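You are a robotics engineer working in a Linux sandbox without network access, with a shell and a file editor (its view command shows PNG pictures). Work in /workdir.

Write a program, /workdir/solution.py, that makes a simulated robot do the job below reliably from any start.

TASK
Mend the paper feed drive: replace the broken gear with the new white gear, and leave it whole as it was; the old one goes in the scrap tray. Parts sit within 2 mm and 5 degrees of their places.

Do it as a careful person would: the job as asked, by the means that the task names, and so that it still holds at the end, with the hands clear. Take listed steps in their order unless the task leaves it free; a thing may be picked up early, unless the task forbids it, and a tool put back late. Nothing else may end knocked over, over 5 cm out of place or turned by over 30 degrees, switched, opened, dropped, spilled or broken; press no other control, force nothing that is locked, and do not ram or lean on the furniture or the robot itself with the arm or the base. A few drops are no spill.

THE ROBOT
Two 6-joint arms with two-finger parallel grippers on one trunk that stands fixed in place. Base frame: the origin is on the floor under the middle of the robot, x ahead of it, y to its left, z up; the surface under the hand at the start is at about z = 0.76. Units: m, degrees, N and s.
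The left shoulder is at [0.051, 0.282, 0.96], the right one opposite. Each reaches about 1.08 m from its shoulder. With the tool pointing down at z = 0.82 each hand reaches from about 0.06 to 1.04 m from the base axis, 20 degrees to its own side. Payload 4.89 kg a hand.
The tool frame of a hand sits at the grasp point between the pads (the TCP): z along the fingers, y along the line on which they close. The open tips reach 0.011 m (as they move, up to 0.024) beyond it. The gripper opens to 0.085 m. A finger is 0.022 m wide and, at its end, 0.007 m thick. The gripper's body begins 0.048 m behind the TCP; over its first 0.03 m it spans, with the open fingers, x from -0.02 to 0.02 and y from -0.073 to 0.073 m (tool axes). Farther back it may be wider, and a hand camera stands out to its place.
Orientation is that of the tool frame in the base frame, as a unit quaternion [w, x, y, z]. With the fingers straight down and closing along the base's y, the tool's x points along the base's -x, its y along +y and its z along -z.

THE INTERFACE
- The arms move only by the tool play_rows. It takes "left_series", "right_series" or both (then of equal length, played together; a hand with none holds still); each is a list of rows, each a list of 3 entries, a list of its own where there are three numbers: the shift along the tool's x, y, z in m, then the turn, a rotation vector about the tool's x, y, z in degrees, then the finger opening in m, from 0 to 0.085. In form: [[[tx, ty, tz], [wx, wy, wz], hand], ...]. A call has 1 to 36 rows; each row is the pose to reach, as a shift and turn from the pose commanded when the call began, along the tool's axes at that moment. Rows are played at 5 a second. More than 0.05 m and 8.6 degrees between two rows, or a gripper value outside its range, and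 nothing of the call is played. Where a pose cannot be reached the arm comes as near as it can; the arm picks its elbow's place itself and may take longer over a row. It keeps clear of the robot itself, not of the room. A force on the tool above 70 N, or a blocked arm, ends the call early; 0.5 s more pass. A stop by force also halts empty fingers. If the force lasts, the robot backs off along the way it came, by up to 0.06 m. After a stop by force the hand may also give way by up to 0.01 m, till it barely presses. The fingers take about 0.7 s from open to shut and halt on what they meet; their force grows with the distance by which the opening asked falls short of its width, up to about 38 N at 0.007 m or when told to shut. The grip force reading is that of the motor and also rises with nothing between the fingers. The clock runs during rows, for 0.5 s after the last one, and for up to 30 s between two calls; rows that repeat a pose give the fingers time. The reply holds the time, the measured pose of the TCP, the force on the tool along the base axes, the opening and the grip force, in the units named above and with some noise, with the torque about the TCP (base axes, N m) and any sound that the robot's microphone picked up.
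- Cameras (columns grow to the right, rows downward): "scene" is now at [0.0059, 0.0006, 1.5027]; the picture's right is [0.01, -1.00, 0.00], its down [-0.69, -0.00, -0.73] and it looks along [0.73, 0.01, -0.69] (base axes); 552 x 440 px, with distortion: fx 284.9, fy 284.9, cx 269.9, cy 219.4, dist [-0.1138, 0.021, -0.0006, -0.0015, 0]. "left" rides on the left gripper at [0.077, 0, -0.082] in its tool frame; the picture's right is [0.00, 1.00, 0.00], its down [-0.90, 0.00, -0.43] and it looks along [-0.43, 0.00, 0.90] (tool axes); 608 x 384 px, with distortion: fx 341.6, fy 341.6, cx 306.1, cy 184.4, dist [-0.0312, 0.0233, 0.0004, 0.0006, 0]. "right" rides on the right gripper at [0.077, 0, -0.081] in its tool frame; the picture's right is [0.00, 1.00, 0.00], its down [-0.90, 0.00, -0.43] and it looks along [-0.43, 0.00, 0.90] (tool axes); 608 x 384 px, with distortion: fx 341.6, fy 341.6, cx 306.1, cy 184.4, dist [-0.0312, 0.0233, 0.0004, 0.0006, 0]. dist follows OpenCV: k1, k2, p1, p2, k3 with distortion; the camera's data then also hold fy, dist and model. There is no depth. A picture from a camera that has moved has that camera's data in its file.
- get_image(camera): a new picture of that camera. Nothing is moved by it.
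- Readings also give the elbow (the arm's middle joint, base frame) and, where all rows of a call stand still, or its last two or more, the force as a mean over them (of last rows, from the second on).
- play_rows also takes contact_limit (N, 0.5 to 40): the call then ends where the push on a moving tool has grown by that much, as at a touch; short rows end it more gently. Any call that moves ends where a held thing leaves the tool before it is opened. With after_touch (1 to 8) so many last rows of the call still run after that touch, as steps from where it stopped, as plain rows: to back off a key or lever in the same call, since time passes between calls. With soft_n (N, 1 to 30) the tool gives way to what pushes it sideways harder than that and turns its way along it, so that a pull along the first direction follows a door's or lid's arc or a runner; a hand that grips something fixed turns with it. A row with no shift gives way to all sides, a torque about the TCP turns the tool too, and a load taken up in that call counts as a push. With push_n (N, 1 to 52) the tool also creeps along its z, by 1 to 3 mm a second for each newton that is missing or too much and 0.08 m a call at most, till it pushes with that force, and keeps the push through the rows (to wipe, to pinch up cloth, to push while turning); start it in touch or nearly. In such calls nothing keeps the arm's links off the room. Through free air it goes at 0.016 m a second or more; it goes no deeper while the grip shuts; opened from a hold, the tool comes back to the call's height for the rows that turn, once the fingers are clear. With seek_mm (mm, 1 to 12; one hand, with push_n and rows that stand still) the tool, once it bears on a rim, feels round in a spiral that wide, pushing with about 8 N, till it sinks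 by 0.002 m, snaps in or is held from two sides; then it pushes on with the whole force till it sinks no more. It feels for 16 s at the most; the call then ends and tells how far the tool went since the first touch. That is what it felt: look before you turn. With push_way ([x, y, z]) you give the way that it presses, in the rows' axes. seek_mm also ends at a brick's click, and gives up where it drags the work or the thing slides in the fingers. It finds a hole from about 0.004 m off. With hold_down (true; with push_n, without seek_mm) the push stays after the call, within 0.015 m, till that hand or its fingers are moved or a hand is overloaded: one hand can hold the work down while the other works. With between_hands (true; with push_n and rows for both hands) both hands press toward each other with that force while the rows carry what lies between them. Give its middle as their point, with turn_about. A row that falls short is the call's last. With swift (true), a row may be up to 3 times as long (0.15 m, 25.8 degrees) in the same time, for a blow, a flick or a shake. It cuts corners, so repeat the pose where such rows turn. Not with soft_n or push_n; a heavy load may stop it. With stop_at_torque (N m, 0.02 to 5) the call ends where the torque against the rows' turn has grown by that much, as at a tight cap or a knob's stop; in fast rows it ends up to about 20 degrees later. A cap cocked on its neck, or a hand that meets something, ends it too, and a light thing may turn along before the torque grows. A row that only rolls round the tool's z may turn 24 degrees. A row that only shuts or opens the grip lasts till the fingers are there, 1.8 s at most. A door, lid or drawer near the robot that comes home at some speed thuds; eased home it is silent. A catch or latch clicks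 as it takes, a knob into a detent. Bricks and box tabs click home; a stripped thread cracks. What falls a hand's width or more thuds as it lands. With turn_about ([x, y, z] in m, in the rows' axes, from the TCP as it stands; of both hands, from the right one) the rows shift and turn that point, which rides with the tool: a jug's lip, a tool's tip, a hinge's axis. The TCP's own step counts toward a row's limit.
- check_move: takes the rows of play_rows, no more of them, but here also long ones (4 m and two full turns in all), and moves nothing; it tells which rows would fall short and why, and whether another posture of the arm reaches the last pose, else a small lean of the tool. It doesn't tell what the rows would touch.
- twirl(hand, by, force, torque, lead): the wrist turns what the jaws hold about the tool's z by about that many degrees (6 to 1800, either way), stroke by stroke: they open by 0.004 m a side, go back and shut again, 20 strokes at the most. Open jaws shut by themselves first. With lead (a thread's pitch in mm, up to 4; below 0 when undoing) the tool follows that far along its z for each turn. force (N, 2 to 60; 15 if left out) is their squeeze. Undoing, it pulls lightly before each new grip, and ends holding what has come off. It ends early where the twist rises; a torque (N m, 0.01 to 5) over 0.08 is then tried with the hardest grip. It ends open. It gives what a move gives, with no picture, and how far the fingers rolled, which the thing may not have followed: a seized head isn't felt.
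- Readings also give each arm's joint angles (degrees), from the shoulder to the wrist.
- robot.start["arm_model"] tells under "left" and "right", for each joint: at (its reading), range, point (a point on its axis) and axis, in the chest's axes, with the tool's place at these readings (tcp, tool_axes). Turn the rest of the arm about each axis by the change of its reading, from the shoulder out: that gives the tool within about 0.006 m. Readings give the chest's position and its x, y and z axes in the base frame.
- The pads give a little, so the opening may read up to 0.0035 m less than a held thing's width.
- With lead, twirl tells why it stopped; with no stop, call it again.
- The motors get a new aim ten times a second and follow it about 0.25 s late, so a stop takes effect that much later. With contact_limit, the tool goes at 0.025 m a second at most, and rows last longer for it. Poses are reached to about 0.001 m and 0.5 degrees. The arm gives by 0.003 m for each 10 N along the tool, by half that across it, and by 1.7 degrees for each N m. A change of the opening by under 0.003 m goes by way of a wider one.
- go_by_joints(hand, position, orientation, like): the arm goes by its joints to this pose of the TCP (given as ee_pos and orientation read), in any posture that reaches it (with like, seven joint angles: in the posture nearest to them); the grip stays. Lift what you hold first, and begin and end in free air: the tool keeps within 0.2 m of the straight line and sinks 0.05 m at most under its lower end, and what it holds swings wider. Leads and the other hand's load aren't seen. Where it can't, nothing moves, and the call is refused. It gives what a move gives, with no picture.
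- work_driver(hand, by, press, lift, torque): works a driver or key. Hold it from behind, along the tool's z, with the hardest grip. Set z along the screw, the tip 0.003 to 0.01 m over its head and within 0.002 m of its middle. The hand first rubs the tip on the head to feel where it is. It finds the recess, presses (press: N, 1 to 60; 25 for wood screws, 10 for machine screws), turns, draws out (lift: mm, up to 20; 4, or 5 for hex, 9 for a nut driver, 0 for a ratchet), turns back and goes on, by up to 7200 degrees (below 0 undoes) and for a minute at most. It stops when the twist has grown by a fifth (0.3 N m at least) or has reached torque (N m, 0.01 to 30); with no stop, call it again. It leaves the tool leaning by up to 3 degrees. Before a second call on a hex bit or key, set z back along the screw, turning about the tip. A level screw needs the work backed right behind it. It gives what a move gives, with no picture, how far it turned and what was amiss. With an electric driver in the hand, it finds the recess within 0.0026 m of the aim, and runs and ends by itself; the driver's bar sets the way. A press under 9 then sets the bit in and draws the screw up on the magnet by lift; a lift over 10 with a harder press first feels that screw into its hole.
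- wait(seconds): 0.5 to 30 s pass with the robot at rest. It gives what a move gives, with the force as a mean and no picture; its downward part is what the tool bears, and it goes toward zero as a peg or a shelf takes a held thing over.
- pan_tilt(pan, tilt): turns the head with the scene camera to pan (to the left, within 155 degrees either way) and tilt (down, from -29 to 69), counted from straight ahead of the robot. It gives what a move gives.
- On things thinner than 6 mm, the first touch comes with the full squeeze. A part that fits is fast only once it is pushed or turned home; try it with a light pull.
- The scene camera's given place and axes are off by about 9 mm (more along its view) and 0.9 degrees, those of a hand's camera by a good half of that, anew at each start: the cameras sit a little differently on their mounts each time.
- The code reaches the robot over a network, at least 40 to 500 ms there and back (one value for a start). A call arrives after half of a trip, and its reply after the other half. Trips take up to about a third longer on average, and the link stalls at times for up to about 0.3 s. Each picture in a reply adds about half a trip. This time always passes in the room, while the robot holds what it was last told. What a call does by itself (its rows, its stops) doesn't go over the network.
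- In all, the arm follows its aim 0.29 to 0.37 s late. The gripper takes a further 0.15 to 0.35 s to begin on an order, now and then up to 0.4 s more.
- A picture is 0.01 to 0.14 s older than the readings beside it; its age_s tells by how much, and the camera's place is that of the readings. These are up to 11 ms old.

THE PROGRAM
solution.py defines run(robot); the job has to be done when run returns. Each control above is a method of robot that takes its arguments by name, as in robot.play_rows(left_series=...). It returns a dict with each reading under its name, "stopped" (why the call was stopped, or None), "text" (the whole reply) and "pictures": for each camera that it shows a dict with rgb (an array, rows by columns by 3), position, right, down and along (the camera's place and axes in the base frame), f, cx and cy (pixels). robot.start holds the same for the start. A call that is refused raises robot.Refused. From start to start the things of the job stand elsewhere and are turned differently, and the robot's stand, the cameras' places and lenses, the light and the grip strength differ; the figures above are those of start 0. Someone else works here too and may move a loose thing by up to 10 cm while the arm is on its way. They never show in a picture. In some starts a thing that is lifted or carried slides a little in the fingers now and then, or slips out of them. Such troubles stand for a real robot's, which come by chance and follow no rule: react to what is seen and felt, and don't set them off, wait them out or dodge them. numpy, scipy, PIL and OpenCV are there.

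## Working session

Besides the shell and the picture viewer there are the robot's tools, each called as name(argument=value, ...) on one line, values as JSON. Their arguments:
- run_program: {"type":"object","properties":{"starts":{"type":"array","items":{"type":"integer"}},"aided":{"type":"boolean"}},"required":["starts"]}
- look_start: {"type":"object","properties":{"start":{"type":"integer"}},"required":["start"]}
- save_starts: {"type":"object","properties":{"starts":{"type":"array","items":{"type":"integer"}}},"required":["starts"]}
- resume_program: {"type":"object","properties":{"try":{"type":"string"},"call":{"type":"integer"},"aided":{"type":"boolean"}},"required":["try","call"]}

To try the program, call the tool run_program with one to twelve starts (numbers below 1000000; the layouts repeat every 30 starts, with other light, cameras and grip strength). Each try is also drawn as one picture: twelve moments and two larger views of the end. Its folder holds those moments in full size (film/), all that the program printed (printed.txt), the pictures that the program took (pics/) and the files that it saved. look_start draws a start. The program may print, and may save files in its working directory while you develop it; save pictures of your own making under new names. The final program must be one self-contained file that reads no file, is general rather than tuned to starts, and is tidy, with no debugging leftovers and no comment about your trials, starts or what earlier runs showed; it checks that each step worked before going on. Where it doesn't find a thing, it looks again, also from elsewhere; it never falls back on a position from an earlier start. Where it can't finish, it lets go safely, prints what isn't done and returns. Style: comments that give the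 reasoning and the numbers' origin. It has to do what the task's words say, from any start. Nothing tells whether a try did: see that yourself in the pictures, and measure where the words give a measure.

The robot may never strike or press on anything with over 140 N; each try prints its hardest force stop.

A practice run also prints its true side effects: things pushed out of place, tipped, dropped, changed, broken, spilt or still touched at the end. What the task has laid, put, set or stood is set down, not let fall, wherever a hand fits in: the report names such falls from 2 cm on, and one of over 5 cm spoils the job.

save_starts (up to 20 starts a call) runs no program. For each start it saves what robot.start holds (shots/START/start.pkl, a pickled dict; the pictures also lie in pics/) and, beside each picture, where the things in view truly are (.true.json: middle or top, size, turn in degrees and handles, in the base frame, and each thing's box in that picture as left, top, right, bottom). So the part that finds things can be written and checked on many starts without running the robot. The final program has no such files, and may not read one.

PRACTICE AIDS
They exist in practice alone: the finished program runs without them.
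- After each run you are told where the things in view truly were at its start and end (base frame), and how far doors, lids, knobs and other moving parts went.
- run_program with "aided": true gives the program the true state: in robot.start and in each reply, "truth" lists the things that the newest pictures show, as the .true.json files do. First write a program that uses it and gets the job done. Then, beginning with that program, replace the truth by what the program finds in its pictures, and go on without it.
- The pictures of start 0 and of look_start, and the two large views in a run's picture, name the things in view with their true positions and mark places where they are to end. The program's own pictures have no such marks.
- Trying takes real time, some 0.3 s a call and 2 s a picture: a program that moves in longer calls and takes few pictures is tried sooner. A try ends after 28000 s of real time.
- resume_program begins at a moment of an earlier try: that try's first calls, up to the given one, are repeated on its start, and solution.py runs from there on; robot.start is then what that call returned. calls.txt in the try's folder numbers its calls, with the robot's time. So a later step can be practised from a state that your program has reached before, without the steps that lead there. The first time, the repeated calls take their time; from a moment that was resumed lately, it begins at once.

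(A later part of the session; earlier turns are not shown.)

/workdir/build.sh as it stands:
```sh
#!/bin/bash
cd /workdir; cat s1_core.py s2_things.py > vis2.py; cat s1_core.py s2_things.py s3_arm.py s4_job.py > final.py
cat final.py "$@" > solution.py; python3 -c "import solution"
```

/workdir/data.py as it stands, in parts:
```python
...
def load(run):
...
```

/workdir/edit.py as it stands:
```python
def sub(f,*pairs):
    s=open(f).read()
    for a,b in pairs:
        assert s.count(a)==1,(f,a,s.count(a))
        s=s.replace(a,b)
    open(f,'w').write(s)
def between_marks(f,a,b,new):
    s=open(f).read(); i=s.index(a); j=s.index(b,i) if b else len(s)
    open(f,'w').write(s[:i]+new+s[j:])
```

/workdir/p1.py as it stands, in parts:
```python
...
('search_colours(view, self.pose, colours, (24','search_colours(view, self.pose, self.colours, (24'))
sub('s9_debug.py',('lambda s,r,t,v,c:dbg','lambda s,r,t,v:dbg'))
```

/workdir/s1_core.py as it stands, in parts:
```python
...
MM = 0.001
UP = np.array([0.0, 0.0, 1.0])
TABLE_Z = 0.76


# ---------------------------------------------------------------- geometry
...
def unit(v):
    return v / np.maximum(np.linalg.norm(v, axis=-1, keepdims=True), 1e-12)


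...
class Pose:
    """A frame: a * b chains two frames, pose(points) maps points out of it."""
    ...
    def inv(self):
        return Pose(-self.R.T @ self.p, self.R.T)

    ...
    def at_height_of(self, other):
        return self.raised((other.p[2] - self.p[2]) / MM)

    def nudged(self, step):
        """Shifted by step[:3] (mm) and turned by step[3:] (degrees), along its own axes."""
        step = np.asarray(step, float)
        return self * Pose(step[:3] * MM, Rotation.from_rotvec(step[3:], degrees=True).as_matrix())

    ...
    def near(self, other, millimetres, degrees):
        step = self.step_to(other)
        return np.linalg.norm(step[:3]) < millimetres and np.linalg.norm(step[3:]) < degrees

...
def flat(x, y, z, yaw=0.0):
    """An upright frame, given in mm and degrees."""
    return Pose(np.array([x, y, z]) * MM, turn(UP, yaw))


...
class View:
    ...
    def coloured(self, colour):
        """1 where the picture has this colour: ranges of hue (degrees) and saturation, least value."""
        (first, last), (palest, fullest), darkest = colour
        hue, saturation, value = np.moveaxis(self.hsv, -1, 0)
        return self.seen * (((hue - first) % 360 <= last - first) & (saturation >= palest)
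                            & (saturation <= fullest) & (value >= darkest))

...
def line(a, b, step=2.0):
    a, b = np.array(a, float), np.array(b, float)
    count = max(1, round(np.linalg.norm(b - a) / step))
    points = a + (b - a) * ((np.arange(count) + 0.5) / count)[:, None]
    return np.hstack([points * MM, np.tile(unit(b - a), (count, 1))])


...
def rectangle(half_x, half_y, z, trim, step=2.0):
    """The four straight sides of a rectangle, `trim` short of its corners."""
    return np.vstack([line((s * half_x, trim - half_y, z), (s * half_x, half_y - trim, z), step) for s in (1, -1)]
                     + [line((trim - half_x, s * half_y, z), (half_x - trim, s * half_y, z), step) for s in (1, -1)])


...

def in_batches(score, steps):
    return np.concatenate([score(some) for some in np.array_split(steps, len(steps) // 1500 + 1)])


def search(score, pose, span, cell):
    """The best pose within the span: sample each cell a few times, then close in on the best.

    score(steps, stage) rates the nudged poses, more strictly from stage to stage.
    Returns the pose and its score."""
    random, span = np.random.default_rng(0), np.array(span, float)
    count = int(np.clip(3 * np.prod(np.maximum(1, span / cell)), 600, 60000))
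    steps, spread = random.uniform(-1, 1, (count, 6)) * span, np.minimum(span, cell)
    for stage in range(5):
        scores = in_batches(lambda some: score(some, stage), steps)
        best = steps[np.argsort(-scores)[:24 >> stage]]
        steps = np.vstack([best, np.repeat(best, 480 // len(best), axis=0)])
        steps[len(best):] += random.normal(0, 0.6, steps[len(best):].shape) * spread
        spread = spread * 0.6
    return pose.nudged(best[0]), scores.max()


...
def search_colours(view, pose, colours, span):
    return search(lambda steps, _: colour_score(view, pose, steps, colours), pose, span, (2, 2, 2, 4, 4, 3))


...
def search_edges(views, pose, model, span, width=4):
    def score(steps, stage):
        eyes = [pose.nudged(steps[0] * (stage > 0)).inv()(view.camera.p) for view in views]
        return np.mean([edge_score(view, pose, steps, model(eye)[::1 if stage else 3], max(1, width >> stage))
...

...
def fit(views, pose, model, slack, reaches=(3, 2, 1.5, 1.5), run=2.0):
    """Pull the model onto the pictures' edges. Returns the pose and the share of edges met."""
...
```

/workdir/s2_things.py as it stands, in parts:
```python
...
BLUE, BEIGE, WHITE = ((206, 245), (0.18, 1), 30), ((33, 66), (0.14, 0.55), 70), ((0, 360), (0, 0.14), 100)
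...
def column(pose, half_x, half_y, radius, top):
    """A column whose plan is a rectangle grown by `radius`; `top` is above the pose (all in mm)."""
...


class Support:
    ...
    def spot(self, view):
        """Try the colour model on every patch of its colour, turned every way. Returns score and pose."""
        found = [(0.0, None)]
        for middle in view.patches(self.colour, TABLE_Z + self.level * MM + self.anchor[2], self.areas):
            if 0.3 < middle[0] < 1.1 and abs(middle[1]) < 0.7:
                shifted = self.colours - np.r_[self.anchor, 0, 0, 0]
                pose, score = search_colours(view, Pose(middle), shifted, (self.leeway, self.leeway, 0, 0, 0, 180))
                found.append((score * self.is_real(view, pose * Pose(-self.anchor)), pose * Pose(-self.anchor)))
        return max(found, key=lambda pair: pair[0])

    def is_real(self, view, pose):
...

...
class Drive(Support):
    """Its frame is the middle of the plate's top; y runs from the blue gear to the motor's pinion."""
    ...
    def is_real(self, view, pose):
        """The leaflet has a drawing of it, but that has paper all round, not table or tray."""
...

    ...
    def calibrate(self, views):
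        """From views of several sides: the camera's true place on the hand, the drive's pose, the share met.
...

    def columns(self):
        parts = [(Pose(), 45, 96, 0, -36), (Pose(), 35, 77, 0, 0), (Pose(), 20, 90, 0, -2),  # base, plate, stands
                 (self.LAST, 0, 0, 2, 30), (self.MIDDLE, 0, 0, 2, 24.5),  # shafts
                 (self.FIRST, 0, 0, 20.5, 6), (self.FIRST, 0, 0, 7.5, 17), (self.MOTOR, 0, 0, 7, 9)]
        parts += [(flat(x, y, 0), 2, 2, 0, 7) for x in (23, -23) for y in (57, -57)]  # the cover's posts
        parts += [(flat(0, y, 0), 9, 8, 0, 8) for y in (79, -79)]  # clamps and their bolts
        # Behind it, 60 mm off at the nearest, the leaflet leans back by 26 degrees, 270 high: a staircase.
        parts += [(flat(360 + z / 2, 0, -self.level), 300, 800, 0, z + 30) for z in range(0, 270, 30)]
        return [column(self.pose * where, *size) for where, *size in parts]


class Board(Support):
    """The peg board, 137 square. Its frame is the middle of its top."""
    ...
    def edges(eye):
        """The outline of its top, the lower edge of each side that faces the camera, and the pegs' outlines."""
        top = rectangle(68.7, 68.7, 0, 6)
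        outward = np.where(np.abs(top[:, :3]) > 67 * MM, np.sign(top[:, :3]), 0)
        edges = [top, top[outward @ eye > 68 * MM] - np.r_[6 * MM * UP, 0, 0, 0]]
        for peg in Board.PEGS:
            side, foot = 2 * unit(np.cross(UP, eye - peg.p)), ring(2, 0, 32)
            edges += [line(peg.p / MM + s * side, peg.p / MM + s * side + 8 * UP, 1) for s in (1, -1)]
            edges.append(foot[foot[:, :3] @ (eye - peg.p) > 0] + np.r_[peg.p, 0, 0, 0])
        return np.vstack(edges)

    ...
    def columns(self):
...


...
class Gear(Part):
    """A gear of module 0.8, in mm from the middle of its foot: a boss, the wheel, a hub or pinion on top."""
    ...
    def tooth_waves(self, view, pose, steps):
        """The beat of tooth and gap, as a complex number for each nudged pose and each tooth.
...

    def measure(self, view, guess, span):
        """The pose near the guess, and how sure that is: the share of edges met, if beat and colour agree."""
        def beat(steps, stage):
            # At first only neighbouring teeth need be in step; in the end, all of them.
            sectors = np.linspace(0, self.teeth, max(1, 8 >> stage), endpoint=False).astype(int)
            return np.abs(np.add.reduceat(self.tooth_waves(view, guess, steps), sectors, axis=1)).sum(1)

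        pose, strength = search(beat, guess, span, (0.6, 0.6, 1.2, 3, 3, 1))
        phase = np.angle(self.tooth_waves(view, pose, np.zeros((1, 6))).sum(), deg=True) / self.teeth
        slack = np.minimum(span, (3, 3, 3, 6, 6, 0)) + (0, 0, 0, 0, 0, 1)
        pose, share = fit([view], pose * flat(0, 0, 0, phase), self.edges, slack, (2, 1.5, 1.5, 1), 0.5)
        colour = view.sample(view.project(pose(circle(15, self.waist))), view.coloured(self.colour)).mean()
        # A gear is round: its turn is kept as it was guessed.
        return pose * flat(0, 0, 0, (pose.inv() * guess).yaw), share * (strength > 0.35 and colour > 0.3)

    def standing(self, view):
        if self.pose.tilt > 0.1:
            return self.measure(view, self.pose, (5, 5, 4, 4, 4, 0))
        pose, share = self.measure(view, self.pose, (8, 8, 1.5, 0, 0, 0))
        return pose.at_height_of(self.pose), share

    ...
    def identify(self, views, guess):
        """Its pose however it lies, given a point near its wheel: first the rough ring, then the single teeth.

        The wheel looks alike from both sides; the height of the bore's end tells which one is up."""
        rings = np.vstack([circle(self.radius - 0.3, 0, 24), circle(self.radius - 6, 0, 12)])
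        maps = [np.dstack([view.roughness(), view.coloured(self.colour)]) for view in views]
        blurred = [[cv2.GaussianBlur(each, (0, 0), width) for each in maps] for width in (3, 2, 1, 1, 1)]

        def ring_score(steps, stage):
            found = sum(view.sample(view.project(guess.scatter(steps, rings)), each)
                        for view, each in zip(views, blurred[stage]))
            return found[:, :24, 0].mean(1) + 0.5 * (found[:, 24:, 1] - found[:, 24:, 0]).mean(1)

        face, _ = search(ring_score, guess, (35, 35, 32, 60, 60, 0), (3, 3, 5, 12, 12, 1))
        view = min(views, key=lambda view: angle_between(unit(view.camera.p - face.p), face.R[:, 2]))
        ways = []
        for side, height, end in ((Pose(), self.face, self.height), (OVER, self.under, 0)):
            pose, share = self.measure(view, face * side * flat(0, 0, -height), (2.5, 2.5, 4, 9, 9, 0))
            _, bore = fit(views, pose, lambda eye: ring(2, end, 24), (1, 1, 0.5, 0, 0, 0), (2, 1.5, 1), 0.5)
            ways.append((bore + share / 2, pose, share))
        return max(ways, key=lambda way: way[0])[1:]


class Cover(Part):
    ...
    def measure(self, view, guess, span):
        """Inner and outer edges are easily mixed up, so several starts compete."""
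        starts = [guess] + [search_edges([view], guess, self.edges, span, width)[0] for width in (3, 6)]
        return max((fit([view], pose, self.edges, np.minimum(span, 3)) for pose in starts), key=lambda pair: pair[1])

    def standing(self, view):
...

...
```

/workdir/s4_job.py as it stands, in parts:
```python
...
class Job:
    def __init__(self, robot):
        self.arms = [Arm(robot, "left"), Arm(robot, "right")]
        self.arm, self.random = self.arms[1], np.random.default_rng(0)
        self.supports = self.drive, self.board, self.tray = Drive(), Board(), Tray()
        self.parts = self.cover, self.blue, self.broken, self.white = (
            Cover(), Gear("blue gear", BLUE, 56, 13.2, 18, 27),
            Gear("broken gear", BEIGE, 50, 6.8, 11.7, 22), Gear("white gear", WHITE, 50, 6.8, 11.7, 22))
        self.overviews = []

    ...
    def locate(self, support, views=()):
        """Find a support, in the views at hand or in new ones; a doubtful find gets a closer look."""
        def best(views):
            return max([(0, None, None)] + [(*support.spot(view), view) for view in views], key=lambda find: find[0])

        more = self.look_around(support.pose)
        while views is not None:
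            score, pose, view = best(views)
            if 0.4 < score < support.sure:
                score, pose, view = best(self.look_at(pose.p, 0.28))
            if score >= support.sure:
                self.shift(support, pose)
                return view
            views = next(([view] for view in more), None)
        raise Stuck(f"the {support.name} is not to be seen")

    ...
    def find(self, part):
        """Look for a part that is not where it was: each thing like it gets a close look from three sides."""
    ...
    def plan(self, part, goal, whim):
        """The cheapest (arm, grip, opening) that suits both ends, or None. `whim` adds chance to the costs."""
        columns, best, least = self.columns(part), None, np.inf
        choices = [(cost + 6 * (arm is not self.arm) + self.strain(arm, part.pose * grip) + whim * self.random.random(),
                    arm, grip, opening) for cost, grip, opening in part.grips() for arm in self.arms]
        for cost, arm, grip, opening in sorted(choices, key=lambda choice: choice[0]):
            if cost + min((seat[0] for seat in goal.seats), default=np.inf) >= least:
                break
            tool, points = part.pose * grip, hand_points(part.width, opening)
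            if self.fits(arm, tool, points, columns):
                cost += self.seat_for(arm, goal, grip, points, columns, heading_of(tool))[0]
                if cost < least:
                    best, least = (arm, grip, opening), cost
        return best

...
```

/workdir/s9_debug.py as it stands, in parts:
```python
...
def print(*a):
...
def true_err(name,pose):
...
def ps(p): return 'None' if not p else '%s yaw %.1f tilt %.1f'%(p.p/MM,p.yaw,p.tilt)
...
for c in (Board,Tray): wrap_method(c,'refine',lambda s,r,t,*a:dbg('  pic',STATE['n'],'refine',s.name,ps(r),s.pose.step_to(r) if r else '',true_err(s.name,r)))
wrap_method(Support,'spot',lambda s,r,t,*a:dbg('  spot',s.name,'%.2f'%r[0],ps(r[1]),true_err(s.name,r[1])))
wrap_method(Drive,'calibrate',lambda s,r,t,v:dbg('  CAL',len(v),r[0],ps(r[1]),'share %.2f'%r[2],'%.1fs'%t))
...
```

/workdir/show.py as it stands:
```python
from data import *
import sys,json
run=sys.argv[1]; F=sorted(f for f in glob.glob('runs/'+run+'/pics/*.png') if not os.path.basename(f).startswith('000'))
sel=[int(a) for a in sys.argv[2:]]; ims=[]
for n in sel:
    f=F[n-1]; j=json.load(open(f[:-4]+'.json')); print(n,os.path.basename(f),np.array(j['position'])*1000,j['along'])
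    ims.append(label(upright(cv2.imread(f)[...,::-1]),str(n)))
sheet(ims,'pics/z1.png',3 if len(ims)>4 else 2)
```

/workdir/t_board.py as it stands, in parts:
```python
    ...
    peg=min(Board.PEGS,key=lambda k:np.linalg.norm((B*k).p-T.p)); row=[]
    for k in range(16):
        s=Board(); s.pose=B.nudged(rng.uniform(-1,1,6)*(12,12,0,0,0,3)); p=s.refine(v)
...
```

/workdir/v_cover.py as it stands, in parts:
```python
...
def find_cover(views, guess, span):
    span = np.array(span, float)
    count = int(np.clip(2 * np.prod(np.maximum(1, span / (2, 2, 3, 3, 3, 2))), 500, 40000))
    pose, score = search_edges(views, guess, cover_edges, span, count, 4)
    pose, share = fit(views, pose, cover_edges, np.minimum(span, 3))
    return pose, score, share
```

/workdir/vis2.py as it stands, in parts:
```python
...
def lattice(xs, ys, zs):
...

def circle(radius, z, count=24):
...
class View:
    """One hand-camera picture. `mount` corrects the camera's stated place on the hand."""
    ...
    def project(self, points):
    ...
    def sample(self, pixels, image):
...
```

```bash
cd /workdir && python3 - <<'E'
from edit import *
between_marks('s2_things.py','''        """The outline of its top, the lower''','''\n    def columns(self):\n        return [column(self.pose, 68''','''        """The outline of its top, the lower edge of each side that faces the camera, and the pegs' sides."""
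        top = rectangle(68.7, 68.7, 0, 6)
        outward = np.where(np.abs(top[:, :3]) > 67 * MM, np.sign(top[:, :3]), 0)
        lower = top[outward @ eye > 68 * MM] - np.r_[6 * MM * UP, 0, 0, 0]
        feet = [peg.p / MM + side * unit(np.cross(UP, eye - peg.p)) for peg in Board.PEGS for side in (2, -2)]
        return np.vstack([top, lower] + [line(foot, foot + 8 * UP, 1) for foot in feet])

    def refine(self, view):
        """The hand hides much of it, so a fit may settle a peg's width off; several starts compete."""
        rough, _ = search_colours(view, self.pose, self.colours, (20, 20, 0, 0, 0, 6))
        rough, _ = search_edges([view], rough, self.edges, (6, 6, 0, 0, 0, 3))
        starts = [rough * flat(x, y, 0) for x in (-3, 0, 3) for y in (-3, 0, 3)]
        pose, share = best(fit([view], start, self.edges, (4, 4, 1, 0, 0, 2), (5, 3, 2, 1.5)) for start in starts)
        return pose.at_height_of(self.pose) if share > 0.55 and pose.near(self.pose, 22, 10) else None
''')
sub('s2_things.py',('return max((fit([view], pose, self.edges, np.minimum(span, 3)) for pose in starts), key=lambda pair: pair[1])','return best(fit([view], pose, self.edges, np.minimum(span, 3)) for pose in starts)'))
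sub('s1_core.py',('def in_batches(','''def best(finds):
    """Of (pose, score, ...) tuples, the one with the highest score."""
    return max(finds, key=lambda find: find[1])


def in_batches('''),
('''        best = steps[np.argsort(-scores)[:24 >> stage]]
        steps = np.vstack([best, np.repeat(best, 480 // len(best), axis=0)])
        steps[len(best):] += random.normal(0, 0.6, steps[len(best):].shape) * spread
''','''        kept = steps[np.argsort(-scores)[:24 >> stage]]
        steps = np.vstack([kept, np.repeat(kept, 480 // len(kept), axis=0)])
        steps[len(kept):] += random.normal(0, 0.6, steps[len(kept):].shape) * spread
'''),('pose.nudged(best[0])','pose.nudged(kept[0])'))
sub('s2_things.py',
('''Returns score and pose."""
        found = [(0.0, None)]''','''Returns pose and score."""
        found = [(None, 0.0)]'''),
('''                found.append((score * self.is_real(view, pose * Pose(-self.anchor)), pose * Pose(-self.anchor)))
        return max(found, key=lambda pair: pair[0])''','''                found.append((pose * Pose(-self.anchor), score * self.is_real(view, pose * Pose(-self.anchor))))
        return best(found)'''),
('''            ways.append((bore + share / 2, pose, share))
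        return max(ways, key=lambda way: way[0])[1:]''','''            ways.append(((pose, share), bore + share / 2))
        return best(ways)[0]'''))
sub('s4_job.py',
('''        def best(views):
            return max([(0, None, None)] + [(*support.spot(view), view) for view in views], key=lambda find: find[0])
''','''        def spot(views):
            return best([(None, 0, None)] + [(*support.spot(view), view) for view in views])
'''),
('score, pose, view = best(views)','pose, score, view = spot(views)'),
('score, pose, view = best(self.look_at','pose, score, view = spot(self.look_at'),
('columns, best, least = self.columns(part), None, np.inf','columns, plan, least = self.columns(part), None, np.inf'),
('best, least = (arm, grip, opening), cost\n        return best','plan, least = (arm, grip, opening), cost\n        return plan'))
sub('s9_debug.py',("'%.2f'%r[0],ps(r[1]),true_err(s.name,r[1])))","'%.2f'%r[1],ps(r[0]),true_err(s.name,r[0])))"))
E
sed -i 's/for k in range(16):/for k in range(10):/' t_board.py
./build.sh s9_debug.py; time python3 t_board.py > /tmp/c.txt; cat /tmp/c.txt
```

```text
start1 [-1.51  1.22] spread 0.01 share 0.81
start2 [-0.71 -0.02] spread 0.00 share 0.88
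start3 [-1.11  0.72] spread 0.00 share 0.92
start4 [-1.39  0.79] spread 0.00 share 0.93
start5 [0.3 0.7] spread 0.01 share 0.89
start6 [-0.68  1.96] spread 0.02 share 0.82
start7 [0.38 0.54] spread 0.00 share 0.95
start8 [-0.94  0.69] spread 0.02 share 0.95
start9 [0.64 0.45] spread 0.00 share 0.99
start10 [-0.95  1.44] spread 0.00 share 0.93
start11 [-0.07  0.94] spread 0.01 share 0.90
start12 [-0.03 -0.95] spread 0.00 share 0.99
start13 [-0.84  0.79] spread 0.00 share 0.97
start15 [0.12 1.68] spread 0.00 share 0.96
start16 [-1.21 -0.07] spread 0.02 share 0.85
start17 [-1.47  1.79] spread 0.02 share 0.88
start18 [0.95 1.11] spread 0.07 share 0.91
start19 [-0.25  1.25] spread 0.01 share 0.97
start30 [-0.45  1.39] spread 0.01 share 0.89
start31 [-0.01 -0.06] spread 0.01 share 0.85
start32 [0.05 0.72] spread 0.00 share 0.90
34 [-0.63 -0.5 ] spread 0.00 share 0.97
0.9380316046408019
real	0m51.417s
user	0m45.921s
sys	0m5.570s
```

```bash
cd /workdir && python3 show.py 020_start34 24 25 26 27 28 29
```

```text
24 097_left.png [776.4 232.9 979.9] [0.1508, -0.4067, -0.901]
25 101_left.png [841.4  56.3 947.6] [-0.0028, -0.5091, -0.8607]
26 103_left.png [ 685.2  -33.2 1084.2] [0.4327, -0.0026, -0.9016]
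27 106_left.png [ 767.2 -136.8  936. ] [0.5296, 0.634, -0.5635]
28 108_left.png [757.  -34.6 977.6] [0.5854, 0.0025, -0.8107]
29 110_left.png [817.5  52.9 969. ] [0.2039, -0.5457, -0.8128]
```

View /workdir/pics/z1.png

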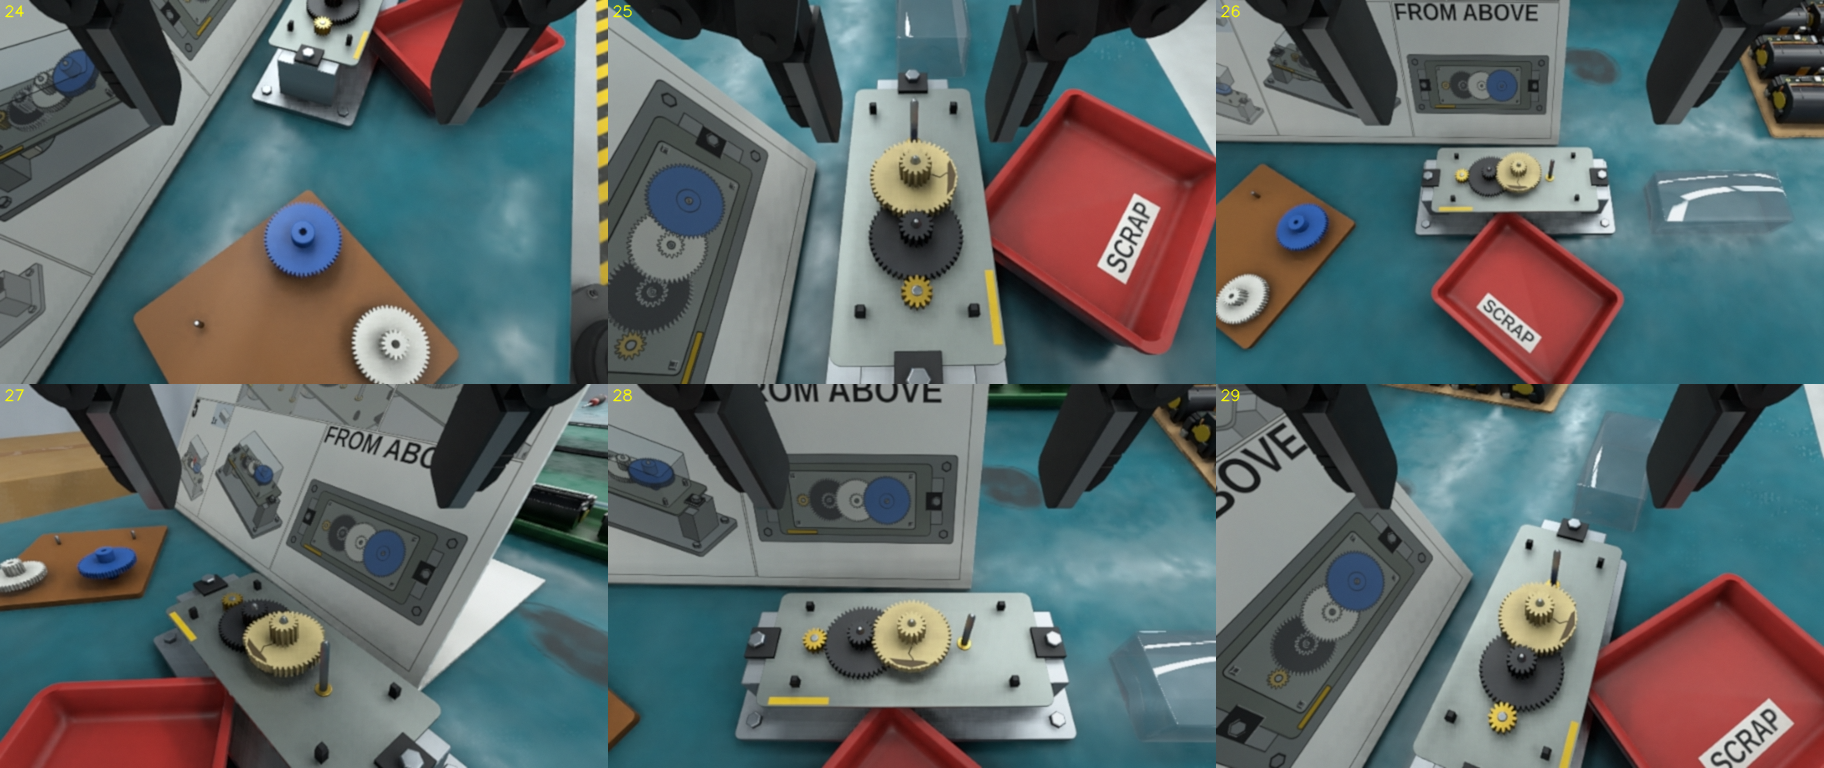

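```bash
cd /workdir && cat > t_34.py <<'E'
from data import *
import json
F=sorted(f for f in glob.glob('runs/020_start34/pics/*.png') if not os.path.basename(f).startswith('000'))
def V(n,w,m):
    f=F[n-1]; j=json.load(open(f[:-4]+'.json')); j['rgb']=cv2.imread(f)[...,::-1].copy(); return View(j,w,m)
d=Drive(); d.pose=flat(840,-30,802)
m,p,s=d.calibrate([V(n,85,np.zeros(6)) for n in (3,4,5)]); print(m,p.p/MM,s)
g=Gear("broken gear", BEIGE, 50, 6.8, 11.7, 22)
v=V(25,52,m); rng=np.random.default_rng(0)
for k in range(12):
    g.pose=flat(840.5,-34,803,rng.uniform(-1,1)).nudged(rng.uniform(-1,1,6)*(1,1,0,0,0,0)); p,s=g.standing(v); print(p.p/MM,round(s,2),abs(g.tooth_waves(v,p,np.zeros((1,6))).sum()))
print(v.sample(v.project(g.pose(circle(15,g.waist))),v.hsv))
E
python3 t_34.py
```

```text
[ 1.14 -2.28  0.71 -0.12  0.19  0.04] [840.23 -29.81 802.01] 0.7888888888888889
[839.85 -33.07 803.  ] 0.83 0.5416761895157186
[839.85 -32.94 803.  ] 0.83 0.5287294401074587
[839.84 -33.05 803.  ] 0.83 0.5543589002720328
[839.85 -33.34 803.  ] 0.83 0.47115042353118114
[839.85 -33.03 803.  ] 0.84 0.5440986423855747
[839.85 -33.09 803.  ] 0.83 0.46679933158620335
[839.85 -32.95 803.  ] 0.85 0.5113988501767774
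[839.84 -33.14 803.  ] 0.84 0.5733438020525601
[839.85 -32.99 803.  ] 0.83 0.4849543265423611
[839.85 -32.89 803.  ] 0.83 0.48995403999929016
[839.85 -33.02 803.  ] 0.83 0.5325748577673367
[839.84 -33.03 803.  ] 0.84 0.5701368599628918
[[ 48.2    0.3  197.49]
 [ 48.71   0.3  193.61]
 [ 48.03   0.31 191.11]
 [ 48.43   0.31 189.05]
 [ 48.59   0.31 191.37]
 [ 48.68   0.32 190.64]
 [ 47.98   0.33 179.  ]
 [ 48.47   0.33 173.93]
 [ 48.77   0.34 170.06]
 [ 48.63   0.33 176.49]
 [ 48.75   0.32 183.28]
 [ 48.26   0.32 187.84]
 [ 48.28   0.32 164.48]
 [ 48.82   0.31 195.21]
 [ 48.03   0.31 202.04]
 [ 48.02   0.31 197.2 ]
 [ 47.81   0.33 181.16]
 [ 48.13   0.3  196.26]
 [ 48.3    0.3  199.52]
 [ 48.22   0.31 190.52]
 [ 47.89   0.3  206.41]
 [ 47.81   0.3  208.09]
 [ 47.82   0.3  205.61]
 [ 48.63   0.3  200.71]]
```

```bash
cd /workdir && cat >> t_34.py <<'E'
print('----')
m2,p2,s=d.calibrate([V(n,85,np.zeros(6)) for n in (3,4,5)]); d.pose=p2; print(p2.tilt)
m3,p3,s=d.calibrate([V(n,85,np.zeros(6)) for n in (8,9,10,11)]); print(p3.tilt,p3.p/MM,p3.yaw)
for k in range(12):
    g.pose=(p3*Drive.MIDDLE).nudged(rng.uniform(-1,1,6)*(.3,.3,0,0.2,0.2,0)); p,s=g.standing(v); print(p.p/MM,round(p.tilt,1),round(s,2),abs(g.tooth_waves(v,p,np.zeros((1,6))).sum()))
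E
python3 t_34.py | sed -n '/----/,$p'
```

```text
----
0.00217042661565511
0.004466063177458492 [840.95 -30.32 801.99] -0.45070117079312183
[839.73 -33.63 802.37] 0.6 0.83 0.4797093781812461
[839.39 -31.5  805.19] 4.0 0.44 0.4717665032290013
[839.73 -33.67 802.32] 0.6 0.84 0.47780044282749756
[839.85 -33.13 802.99] 0.0 0.84 0.46576316176355786
[839.67 -33.45 802.61] 0.8 0.81 0.47798717023641035
[839.7  -33.54 802.47] 0.7 0.83 0.47755367296722706
[839.72 -33.65 802.36] 0.7 0.82 0.47994550337366626
[839.84 -33.36 802.99] 0.1 0.85 0.47704309096972636
[839.68 -33.47 802.6 ] 0.8 0.82 0.47955406519449373
[839.71 -33.67 802.33] 0.7 0.81 0.479576545484189
[839.69 -33.47 802.58] 0.7 0.83 0.47679612262067017
[839.59 -32.54 803.73] 3.4 0.5 0.3790950061263866
```

```bash
cd /workdir && cat >> t_34.py <<'E'
print('====')
bad=0
for k in range(150):
    g.pose=(p3*Drive.MIDDLE).nudged(rng.uniform(-1,1,6)*(1,1,0,0,0,1)); p,s=g.standing(v)
    if s<0.6: print(p.p/MM,round(p.tilt,1),round(s,2),abs(g.tooth_waves(v,p,np.zeros((1,6))).sum()))
X=np.arange(-3,3.1,.25); T=flat(839.85,-33.1,803)
st=np.zeros((len(X)**2,6)); st[:,:2]=lattice(X,X,0)[:,:2]/MM
W=abs(g.tooth_waves(v,T,st).sum(1)).reshape(len(X),-1); print((W*10).astype(int)[::2])
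E
python3 t_34.py | sed -n '/====/,$p'
```

```text
====
[841.2  -34.   802.99] 0.0 0.46 0.30672278193075886
[841.19 -33.95 802.99] 0.0 0.48 0.3210060642662027
[841.1  -34.49 802.99] 0.0 0.0 0.19225279349616672
[841.2  -33.96 802.99] 0.0 0.48 0.31587867653691293
[[0 0 1 1 1 0 0 0 0 0 0 0 0 0 0 0 0 0 0 1 1 1 1 0 0]
 [0 0 0 0 1 1 1 2 2 2 2 2 2 3 3 2 2 2 1 0 0 0 0 1 0]
 [0 0 0 1 2 2 2 2 2 1 1 0 0 0 1 1 1 2 2 2 2 1 0 0 0]
 [0 0 1 1 1 1 0 0 1 2 2 2 2 2 2 2 1 1 1 2 2 1 0 0 0]
 [0 0 1 1 0 1 2 3 2 2 2 1 1 2 2 2 2 2 1 1 1 1 1 1 1]
 [1 0 0 0 1 2 2 2 1 1 2 2 2 2 1 1 2 2 2 1 0 1 1 1 1]
 [0 0 1 1 2 2 1 0 1 2 3 4 5 4 3 2 1 1 2 2 1 1 1 1 1]
 [0 0 1 2 2 2 2 0 0 1 1 2 2 2 2 1 0 1 1 1 1 0 0 1 0]
 [0 1 1 1 1 2 2 2 2 1 2 2 1 2 2 2 2 2 1 0 0 0 0 0 0]
 [0 0 1 1 1 1 0 1 2 2 3 4 4 3 3 2 1 0 0 1 1 0 0 0 0]
 [1 0 0 1 1 1 1 1 1 0 0 0 0 0 0 1 1 2 2 2 1 1 1 1 0]
 [1 1 1 0 0 0 1 1 1 1 1 2 2 2 2 1 1 1 1 1 1 1 1 1 0]
 [1 2 2 1 1 1 1 0 0 0 1 1 1 1 0 0 0 0 0 1 1 1 0 0 0]]
```

```bash
cd /workdir && python3 - <<'E'
from edit import *
between_marks('s2_things.py','''    def measure(self, view, guess, span):
        """The pose near the guess''','''    def standing(self, view):
        if self.pose.tilt > 0.1''','''    def measure(self, view, guess, span):
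        """The pose near the guess, and how sure that is: the share of edges met, if beat and colour agree."""
        def beat(steps, stage):
            # At first only neighbouring teeth need be in step; in the end, all of them.
            sectors = np.linspace(0, self.teeth, max(1, 8 >> stage), endpoint=False).astype(int)
            return np.abs(np.add.reduceat(self.tooth_waves(view, guess, steps), sectors, axis=1)).sum(1)

        def attempt():
            pose, strength = search(beat, guess, span, (0.6, 0.6, 1.2, 3, 3, 1))
            phase = np.angle(self.tooth_waves(view, pose, np.zeros((1, 6))).sum(), deg=True) / self.teeth
            slack = np.minimum(span, (3, 3, 3, 6, 6, 0)) + (0, 0, 0, 0, 0, 1)
            pose, share = fit([view], pose * flat(0, 0, 0, phase), self.edges, slack, (2, 1.5, 1.5, 1), 0.5)
            colour = view.sample(view.project(pose(circle(15, self.waist))), view.coloured(self.colour)).mean()
            # A gear is round: its turn is kept as it was guessed.
            return pose * flat(0, 0, 0, (pose.inv() * guess).yaw), share * (strength > 0.35 and colour > 0.3)

        # The beat has side peaks half a pitch off, so several searches compete.
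        return best(attempt() for _ in range(3))

''')
sub('s1_core.py',('TABLE_Z = 0.76\n','TABLE_Z = 0.76\nRANDOM = np.random.default_rng(0)\n'),
('    random, span = np.random.default_rng(0), np.array(span, float)\n','    span = np.array(span, float)\n'),
('steps, spread = random.uniform','steps, spread = RANDOM.uniform'),('+= random.normal','+= RANDOM.normal'))
sub('s4_job.py',('self.arm, self.random = self.arms[1], np.random.default_rng(0)','self.arm = self.arms[1]'),('self.random.random()','RANDOM.random()'))
E
./build.sh s9_debug.py; python3 t_34.py | sed -n '/====/,$p' | head -4; python3 t_all.py p | tail -22
```

```text
====
[[0 0 1 1 1 0 0 0 0 0 0 0 0 0 0 0 0 0 0 1 1 1 1 0 0]
 [0 0 0 0 1 1 1 2 2 2 2 2 2 3 3 2 2 2 1 0 0 0 0 1 0]
 [0 0 0 1 2 2 2 2 2 1 1 0 0 0 1 1 1 2 2 2 2 1 0 0 0]
start18 34 ('cover', 'carried') [-0.31 -0.43 -3.84 -0.36  1.16  0.61  0.32]
('blue', 'after') 40 med [-0.09 -0.58 -0.18  0.    0.23  0.9   0.2 ] sd [0.57 0.64 0.45 0.  ] minshare [0.74 0.74]
('blue', 'before') 42 med [-0.25 -0.49  0.    0.12  0.    0.9   0.18] sd [0.54 0.65 0.   0.88] minshare [0.75 0.76]
('blue', 'carried') 40 med [-0.18 -0.14  1.07  0.    0.56  0.86  0.35] sd [0.85 0.98 0.56 0.  ] minshare [0.78 0.79]
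('cover', 'after') 39 med [-0.15 -0.03 -0.02  0.01  0.43  0.73  0.33] sd [0.53 0.51 0.39 0.37] minshare [0.59 0.65]
('cover', 'before') 44 med [-0.11 -0.04  0.    0.05  0.    0.72  0.33] sd [0.59 0.66 0.   0.35] minshare [0.56 0.58]
('cover', 'carried') 39 med [-0.09 -0.17  0.05 -0.05  0.37  0.78  0.33] sd [0.67 0.39 0.4  0.38] minshare [0.61 0.63]
('new', 'after') 21 med [-0.03 -0.43 -0.1   0.    0.22  0.91  0.18] sd [0.49 0.75 0.83 0.  ] minshare [0.89 0.89]
('new', 'before') 21 med [-0.31 -0.19  0.   -0.55  0.    0.97  0.17] sd [0.89 0.6  0.   0.36] minshare [0.95 0.95]
('new', 'carried') 21 med [ 0.21 -0.39  0.81  0.    0.46  0.85  0.32] sd [0.88 0.73 0.52 0.  ] minshare [0.77 0.79]
('old', 'after') 21 med [-0.06 -0.34  0.53  0.    0.6   0.88  0.18] sd [0.62 0.77 1.1  0.  ] minshare [0.83 0.83]
('old', 'before') 21 med [-0.37  0.2   0.   -0.19  0.    0.81  0.16] sd [0.78 0.43 0.   0.75] minshare [0.75 0.76]
('old', 'carried') 21 med [ 0.13 -0.31  1.12  0.    0.63  0.83  0.31] sd [0.81 0.66 0.81 0.  ] minshare [0.54 0.55]
1 bad
```

run_program(starts=[35,36,37,38,39,40,41,42,43,44,45,46], aided=true)

```text
start 35: the program ran to its end; ended at 221 s after 107 calls; force stops 0; side effects: none; picture: runs/022_start35/film.png
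truly, at the start (base frame, m): black gear middle [0.79, -0.007, 0.81], turned -90.0 degrees; white gear middle [0.628, 0.17, 0.777], turned -93.0 degrees; blue gear middle [0.79, -0.062, 0.816], turned -90.0 degrees; clear gear cover middle [0.79, -0.03, 0.82], turned -90.0 degrees; broken gear middle [0.79, -0.034, 0.814], turned -90.0 degrees; scrap tray top [0.692, -0.289, 0.764], turned -70.0 degrees; gear peg board middle [0.668, 0.206, 0.768], turned -93.0 degrees; scrap tray middle [0.692, -0.289, 0.772], turned -70.0 degrees; leaflet middle [0.944, 0.081, 0.893], turned -88.0 degrees
truly, at the end (base frame, m): black gear middle [0.79, -0.007, 0.81], turned -90.0 degrees; white gear middle [0.79, -0.034, 0.814], turned -91.0 degrees; blue gear middle [0.79, -0.062, 0.816], turned -90.0 degrees; clear gear cover middle [0.79, -0.03, 0.82], turned -90.0 degrees; broken gear middle [0.692, -0.288, 0.775], turned -85.0 degrees; scrap tray top [0.692, -0.289, 0.764], turned -70.0 degrees; scrap tray middle [0.692, -0.289, 0.772], turned -70.0 degrees

start 36: the program ran to its end; ended at 229 s after 110 calls; force stops 0; side effects: none; picture: runs/022_start36/film.png
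truly, at the start (base frame, m): black gear middle [0.79, 0.143, 0.81], turned -90.0 degrees; white gear middle [0.677, 0.357, 0.777], turned -94.0 degrees; blue gear middle [0.79, 0.088, 0.816], turned -90.0 degrees; clear gear cover middle [0.79, 0.12, 0.82], turned -90.0 degrees; broken gear middle [0.79, 0.116, 0.814], turned -90.0 degrees; scrap tray top [0.695, 0.033, 0.767], turned 58.0 degrees; scrap tray middle [0.695, 0.033, 0.775], turned 58.0 degrees; gear peg board middle [0.718, 0.392, 0.768], turned -94.0 degrees; printer module middle [0.908, -0.219, 0.779], turned 88.0 degrees; small module board middle [0.927, -0.219, 0.786], turned 88.0 degrees; leaflet middle [0.98, 0.255, 0.893], turned -89.0 degrees
truly, at the end (base frame, m): black gear middle [0.79, 0.143, 0.81], turned -90.0 degrees; white gear middle [0.79, 0.116, 0.814], turned -90.0 degrees; blue gear middle [0.79, 0.088, 0.817], turned -98.0 degrees; clear gear cover middle [0.79, 0.12, 0.82], turned -90.0 degrees; broken gear middle [0.693, 0.033, 0.778], turned -90.0 degrees; scrap tray top [0.695, 0.033, 0.767], turned 58.0 degrees; gear peg board middle [0.718, 0.393, 0.768], turned -94.0 degrees

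start 37: the program ran to its end; ended at 238 s after 107 calls; force stops 0; side effects: none; picture: runs/022_start37/film.png
truly, at the start (base frame, m): black gear middle [0.84, 0.143, 0.81], turned -90.0 degrees; white gear middle [0.716, 0.352, 0.777], turned -108.0 degrees; blue gear middle [0.84, 0.088, 0.816], turned -90.0 degrees; clear gear cover middle [0.84, 0.12, 0.82], turned -90.0 degrees; broken gear middle [0.84, 0.116, 0.814], turned -90.0 degrees; scrap tray top [0.745, -0.08, 0.764], turned -94.0 degrees; gear peg board middle [0.764, 0.376, 0.768], turned -108.0 degrees; scrap tray middle [0.745, -0.08, 0.772], turned -94.0 degrees
truly, at the end (base frame, m): black gear middle [0.84, 0.143, 0.81], turned -90.0 degrees; white gear middle [0.84, 0.117, 0.814], turned -102.0 degrees; blue gear middle [0.84, 0.088, 0.816], turned -89.0 degrees; clear gear cover middle [0.84, 0.12, 0.82], turned -90.0 degrees; broken gear middle [0.743, -0.08, 0.775], turned -94.0 degrees; scrap tray top [0.745, -0.08, 0.764], turned -94.0 degrees; gear peg board middle [0.765, 0.377, 0.768], turned -108.0 degrees

start 38: the program ran to its end; ended at 264 s after 116 calls; force stops 0; side effects: none; picture: runs/022_start38/film.png
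truly, at the start (base frame, m): black gear middle [0.74, 0.143, 0.81], turned -90.0 degrees; white gear middle [0.645, 0.377, 0.777], turned -123.0 degrees; blue gear middle [0.74, 0.088, 0.816], turned -90.0 degrees; clear gear cover middle [0.74, 0.12, 0.82], turned -90.0 degrees; broken gear middle [0.74, 0.116, 0.814], turned -90.0 degrees; scrap tray top [0.725, -0.111, 0.764], turned -105.0 degrees; gear peg board middle [0.698, 0.388, 0.768], turned -123.0 degrees; scrap tray middle [0.725, -0.111, 0.772], turned -105.0 degrees; leaflet middle [0.926, 0.323, 0.893], turned -86.0 degrees
truly, at the end (base frame, m): black gear middle [0.74, 0.143, 0.81], turned -90.0 degrees; white gear middle [0.74, 0.116, 0.814], turned -122.0 degrees; blue gear middle [0.74, 0.087, 0.816], turned -89.0 degrees; clear gear cover middle [0.74, 0.12, 0.82], turned -90.0 degrees; broken gear middle [0.726, -0.111, 0.775], turned -92.0 degrees; scrap tray top [0.725, -0.111, 0.764], turned -105.0 degrees; gear peg board middle [0.695, 0.388, 0.768], turned -122.0 degrees

start 39: the program ran to its end; ended at 477 s after 238 calls; force stops 0; side effects: none; picture: runs/022_start39/film.png
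truly, at the start (base frame, m): black gear middle [0.84, 0.043, 0.81], turned -90.0 degrees; white gear middle [0.75, 0.242, 0.777], turned -104.0 degrees; blue gear middle [0.84, -0.012, 0.816], turned -90.0 degrees; clear gear cover middle [0.84, 0.02, 0.82], turned -90.0 degrees; broken gear middle [0.84, 0.016, 0.814], turned -90.0 degrees; scrap tray top [0.728, 0.047, 0.767], turned 120.0 degrees; gear peg board middle [0.797, 0.27, 0.768], turned -104.0 degrees
truly, at the end (base frame, m): black gear middle [0.84, 0.043, 0.81], turned -90.0 degrees; white gear middle [0.84, 0.016, 0.814], turned -105.0 degrees; blue gear middle [0.84, -0.012, 0.817], turned -87.0 degrees; clear gear cover middle [0.723, -0.127, 0.778], turned -90.0 degrees; broken gear middle [0.727, 0.045, 0.778], turned -90.0 degrees; scrap tray top [0.728, 0.047, 0.767], turned 120.0 degrees
Going on from a fresh look: the cover did not go home.
Going on from a fresh look: the cover did not go home.
Going on from a fresh look: the cover did not go home.
Going on from a fresh look: the cover did not go home.
Going on from a fresh look: the cover did not go home.
Going on from a fresh look: the cover did not go home.
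Going on from a fresh look: the cover did not go home.
Going on from a fresh look: the cover did not go home.
Going on from a fresh look: the cover did not go home.
Going on from a fresh look: the cover did not go home.
Going on from a fresh look: the cover did not go home.
Going on from a fresh look: the cover did not go home.
Stopping, because the cover would not go to its place. Not done: refit the cover.

start 40: the program ran to its end; ended at 216 s after 112 calls; force stops 0; side effects: none; picture: runs/022_start40/film.png
truly, at the start (base frame, m): black gear middle [0.74, 0.043, 0.81], turned -90.0 degrees; white gear middle [0.656, 0.214, 0.777], turned -98.0 degrees; blue gear middle [0.74, -0.012, 0.816], turned -90.0 degrees; clear gear cover middle [0.74, 0.02, 0.82], turned -90.0 degrees; broken gear middle [0.74, 0.016, 0.814], turned -90.0 degrees; scrap tray top [0.643, -0.192, 0.764], turned -61.0 degrees; scrap tray middle [0.643, -0.192, 0.772], turned -61.0 degrees; gear peg board middle [0.699, 0.246, 0.768], turned -98.0 degrees
truly, at the end (base frame, m): black gear middle [0.74, 0.043, 0.81], turned -90.0 degrees; white gear middle [0.74, 0.016, 0.814], turned -105.0 degrees; blue gear middle [0.74, -0.012, 0.816], turned -89.0 degrees; clear gear cover middle [0.74, 0.02, 0.82], turned -90.0 degrees; broken gear middle [0.643, -0.194, 0.775], turned -91.0 degrees; scrap tray top [0.643, -0.192, 0.764], turned -61.0 degrees

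start 41: the program ran to its end; ended at 287 s after 113 calls; force stops 0; side effects: none; picture: runs/022_start41/film.png
truly, at the start (base frame, m): black gear middle [0.79, 0.093, 0.81], turned -90.0 degrees; white gear middle [0.708, 0.236, 0.777], turned -79.0 degrees; blue gear middle [0.79, 0.038, 0.816], turned -90.0 degrees; clear gear cover middle [0.79, 0.07, 0.82], turned -90.0 degrees; broken gear middle [0.79, 0.066, 0.814], turned -90.0 degrees; scrap tray top [0.759, -0.228, 0.764], turned -107.0 degrees; gear peg board middle [0.737, 0.281, 0.768], turned -79.0 degrees; scrap tray middle [0.759, -0.228, 0.772], turned -107.0 degrees; leaflet middle [0.968, 0.251, 0.893], turned -86.0 degrees
truly, at the end (base frame, m): black gear middle [0.79, 0.093, 0.81], turned -90.0 degrees; white gear middle [0.79, 0.066, 0.814], turned -75.0 degrees; blue gear middle [0.79, 0.038, 0.816], turned -91.0 degrees; clear gear cover middle [0.79, 0.07, 0.82], turned -90.0 degrees; broken gear middle [0.76, -0.227, 0.775], turned -91.0 degrees; scrap tray top [0.759, -0.228, 0.764], turned -107.0 degrees; gear peg board middle [0.738, 0.282, 0.768], turned -79.0 degrees

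start 42: the program ran to its end; ended at 218 s after 106 calls; force stops 0; side effects: none; picture: runs/022_start42/film.png
truly, at the start (base frame, m): black gear middle [0.84, -0.057, 0.81], turned -90.0 degrees; white gear middle [0.748, 0.127, 0.777], turned -103.0 degrees; blue gear middle [0.84, -0.112, 0.816], turned -90.0 degrees; clear gear cover middle [0.84, -0.08, 0.82], turned -90.0 degrees; broken gear middle [0.84, -0.084, 0.814], turned -90.0 degrees; scrap tray top [0.746, -0.056, 0.767], turned -50.0 degrees; gear peg board middle [0.794, 0.156, 0.768], turned -103.0 degrees; printer module middle [0.958, -0.419, 0.779], turned 88.0 degrees; small module board middle [0.977, -0.419, 0.786], turned 88.0 degrees; scrap tray middle [0.746, -0.056, 0.776], turned -50.0 degrees
truly, at the end (base frame, m): black gear middle [0.84, -0.057, 0.81], turned -90.0 degrees; white gear middle [0.84, -0.084, 0.814], turned -105.0 degrees; blue gear middle [0.84, -0.112, 0.817], turned -82.0 degrees; clear gear cover middle [0.84, -0.08, 0.82], turned -90.0 degrees; broken gear middle [0.746, -0.054, 0.779], turned -95.0 degrees; scrap tray top [0.746, -0.056, 0.767], turned -50.0 degrees

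start 43: the program ran to its end; ended at 346 s after 178 calls; force stops 0; side effects: none; picture: runs/022_start43/film.png
truly, at the start (base frame, m): black gear middle [0.84, 0.143, 0.81], turned -90.0 degrees; white gear middle [0.714, 0.325, 0.777], turned -115.0 degrees; blue gear middle [0.84, 0.088, 0.816], turned -90.0 degrees; clear gear cover middle [0.84, 0.12, 0.82], turned -90.0 degrees; broken gear middle [0.84, 0.116, 0.814], turned -90.0 degrees; scrap tray top [0.736, -0.062, 0.764], turned -68.0 degrees; scrap tray middle [0.736, -0.062, 0.772], turned -68.0 degrees; gear peg board middle [0.765, 0.343, 0.768], turned -115.0 degrees
truly, at the end (base frame, m): black gear middle [0.84, 0.143, 0.81], turned -90.0 degrees; white gear middle [0.689, -0.226, 0.771], turned -4.0 degrees; blue gear middle [0.782, 0.292, 0.779], turned -77.0 degrees; clear gear cover middle [0.72, 0.12, 0.778], turned -90.0 degrees; broken gear middle [0.737, -0.059, 0.775], turned -82.0 degrees; scrap tray top [0.736, -0.062, 0.764], turned -68.0 degrees; gear peg board middle [0.764, 0.343, 0.768], turned -115.0 degrees
Going on from a fresh look: the white gear did not go home.
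Going on from a fresh look: the white gear did not go home.
Going on from a fresh look: the white gear did not go home.
Going on from a fresh look: the white gear did not go home.
Going on from a fresh look: the white gear did not go home.
Going on from a fresh look: the white gear did not go home.
Going on from a fresh look: the white gear did not go home.
Going on from a fresh look: the white gear did not go home.
Going on from a fresh look: the white gear did not go home.
Going on from a fresh look: the white gear did not go home.
Going on from a fresh look: the white gear did not go home.
Going on from a fresh look: the white gear did not go home.
Stopping, because the white gear would not go to its place. Not done: fit the white gear, refit the blue gear, refit the cover.

start 44: the program ran to its end; ended at 55 s after 23 calls; force stops 0; side effects: none; picture: runs/022_start44/film.png
truly, at the start (base frame, m): black gear middle [0.89, -0.057, 0.81], turned -90.0 degrees; white gear middle [0.749, 0.11, 0.777], turned -117.0 degrees; blue gear middle [0.89, -0.112, 0.816], turned -90.0 degrees; clear gear cover middle [0.89, -0.08, 0.82], turned -90.0 degrees; broken gear middle [0.89, -0.084, 0.814], turned -90.0 degrees; scrap tray top [0.814, -0.284, 0.764], turned -59.0 degrees
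truly, at the end (base frame, m): black gear middle [0.89, -0.057, 0.81], turned -90.0 degrees; white gear middle [0.749, 0.11, 0.777], turned -117.0 degrees; blue gear middle [0.89, -0.112, 0.816], turned -90.0 degrees; clear gear cover middle [0.89, -0.08, 0.82], turned -90.0 degrees; broken gear middle [0.89, -0.084, 0.814], turned -90.0 degrees; scrap tray top [0.814, -0.284, 0.764], turned -59.0 degrees
Stopping, because the drive is not to be seen. Not done: take the cover off, take the blue gear off, scrap the broken gear, fit the white gear, refit the blue gear, refit the cover.

start 45: the program ran to its end; ended at 219 s after 106 calls; force stops 0; side effects: none; picture: runs/022_start45/film.png
truly, at the start (base frame, m): black gear middle [0.74, -0.007, 0.81], turned -90.0 degrees; white gear middle [0.624, 0.2, 0.777], turned -107.0 degrees; blue gear middle [0.74, -0.062, 0.816], turned -90.0 degrees; clear gear cover middle [0.74, -0.03, 0.82], turned -90.0 degrees; broken gear middle [0.74, -0.034, 0.814], turned -90.0 degrees; scrap tray top [0.648, -0.181, 0.764], turned -65.0 degrees; scrap tray middle [0.648, -0.181, 0.772], turned -65.0 degrees; gear peg board middle [0.672, 0.225, 0.768], turned -107.0 degrees; printer module middle [0.858, -0.369, 0.779], turned 88.0 degrees; small module board middle [0.877, -0.369, 0.786], turned 88.0 degrees; printer module middle [0.859, -0.449, 0.779], turned 88.0 degrees; small module board middle [0.878, -0.45, 0.786], turned 88.0 degrees; printer module middle [0.926, -0.37, 0.779], turned 89.0 degrees
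truly, at the end (base frame, m): black gear middle [0.74, -0.007, 0.81], turned -90.0 degrees; white gear middle [0.74, -0.034, 0.814], turned -105.0 degrees; blue gear middle [0.74, -0.062, 0.816], turned -91.0 degrees; clear gear cover middle [0.74, -0.03, 0.82], turned -90.0 degrees; broken gear middle [0.648, -0.18, 0.775], turned -95.0 degrees; scrap tray top [0.648, -0.181, 0.764], turned -65.0 degrees

start 46: the program ran to its end; ended at 236 s after 110 calls; force stops 0; side effects: none; picture: runs/022_start46/film.png
truly, at the start (base frame, m): black gear middle [0.79, 0.043, 0.81], turned -90.0 degrees; white gear middle [0.738, 0.181, 0.777], turned -69.0 degrees; blue gear middle [0.79, -0.012, 0.816], turned -90.0 degrees; clear gear cover middle [0.79, 0.02, 0.82], turned -90.0 degrees; broken gear middle [0.79, 0.016, 0.814], turned -90.0 degrees; scrap tray top [0.699, -0.235, 0.764], turned -90.0 degrees; gear peg board middle [0.76, 0.23, 0.768], turned -69.0 degrees; scrap tray middle [0.699, -0.235, 0.772], turned -90.0 degrees; leaflet middle [0.984, 0.136, 0.893], turned -96.0 degrees
truly, at the end (base frame, m): black gear middle [0.79, 0.043, 0.81], turned -90.0 degrees; white gear middle [0.79, 0.016, 0.814], turned -76.0 degrees; blue gear middle [0.79, -0.012, 0.816], turned -90.0 degrees; clear gear cover middle [0.79, 0.02, 0.82], turned -90.0 degrees; broken gear middle [0.697, -0.236, 0.775], turned -90.0 degrees; scrap tray top [0.699, -0.235, 0.764], turned -90.0 degrees
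```

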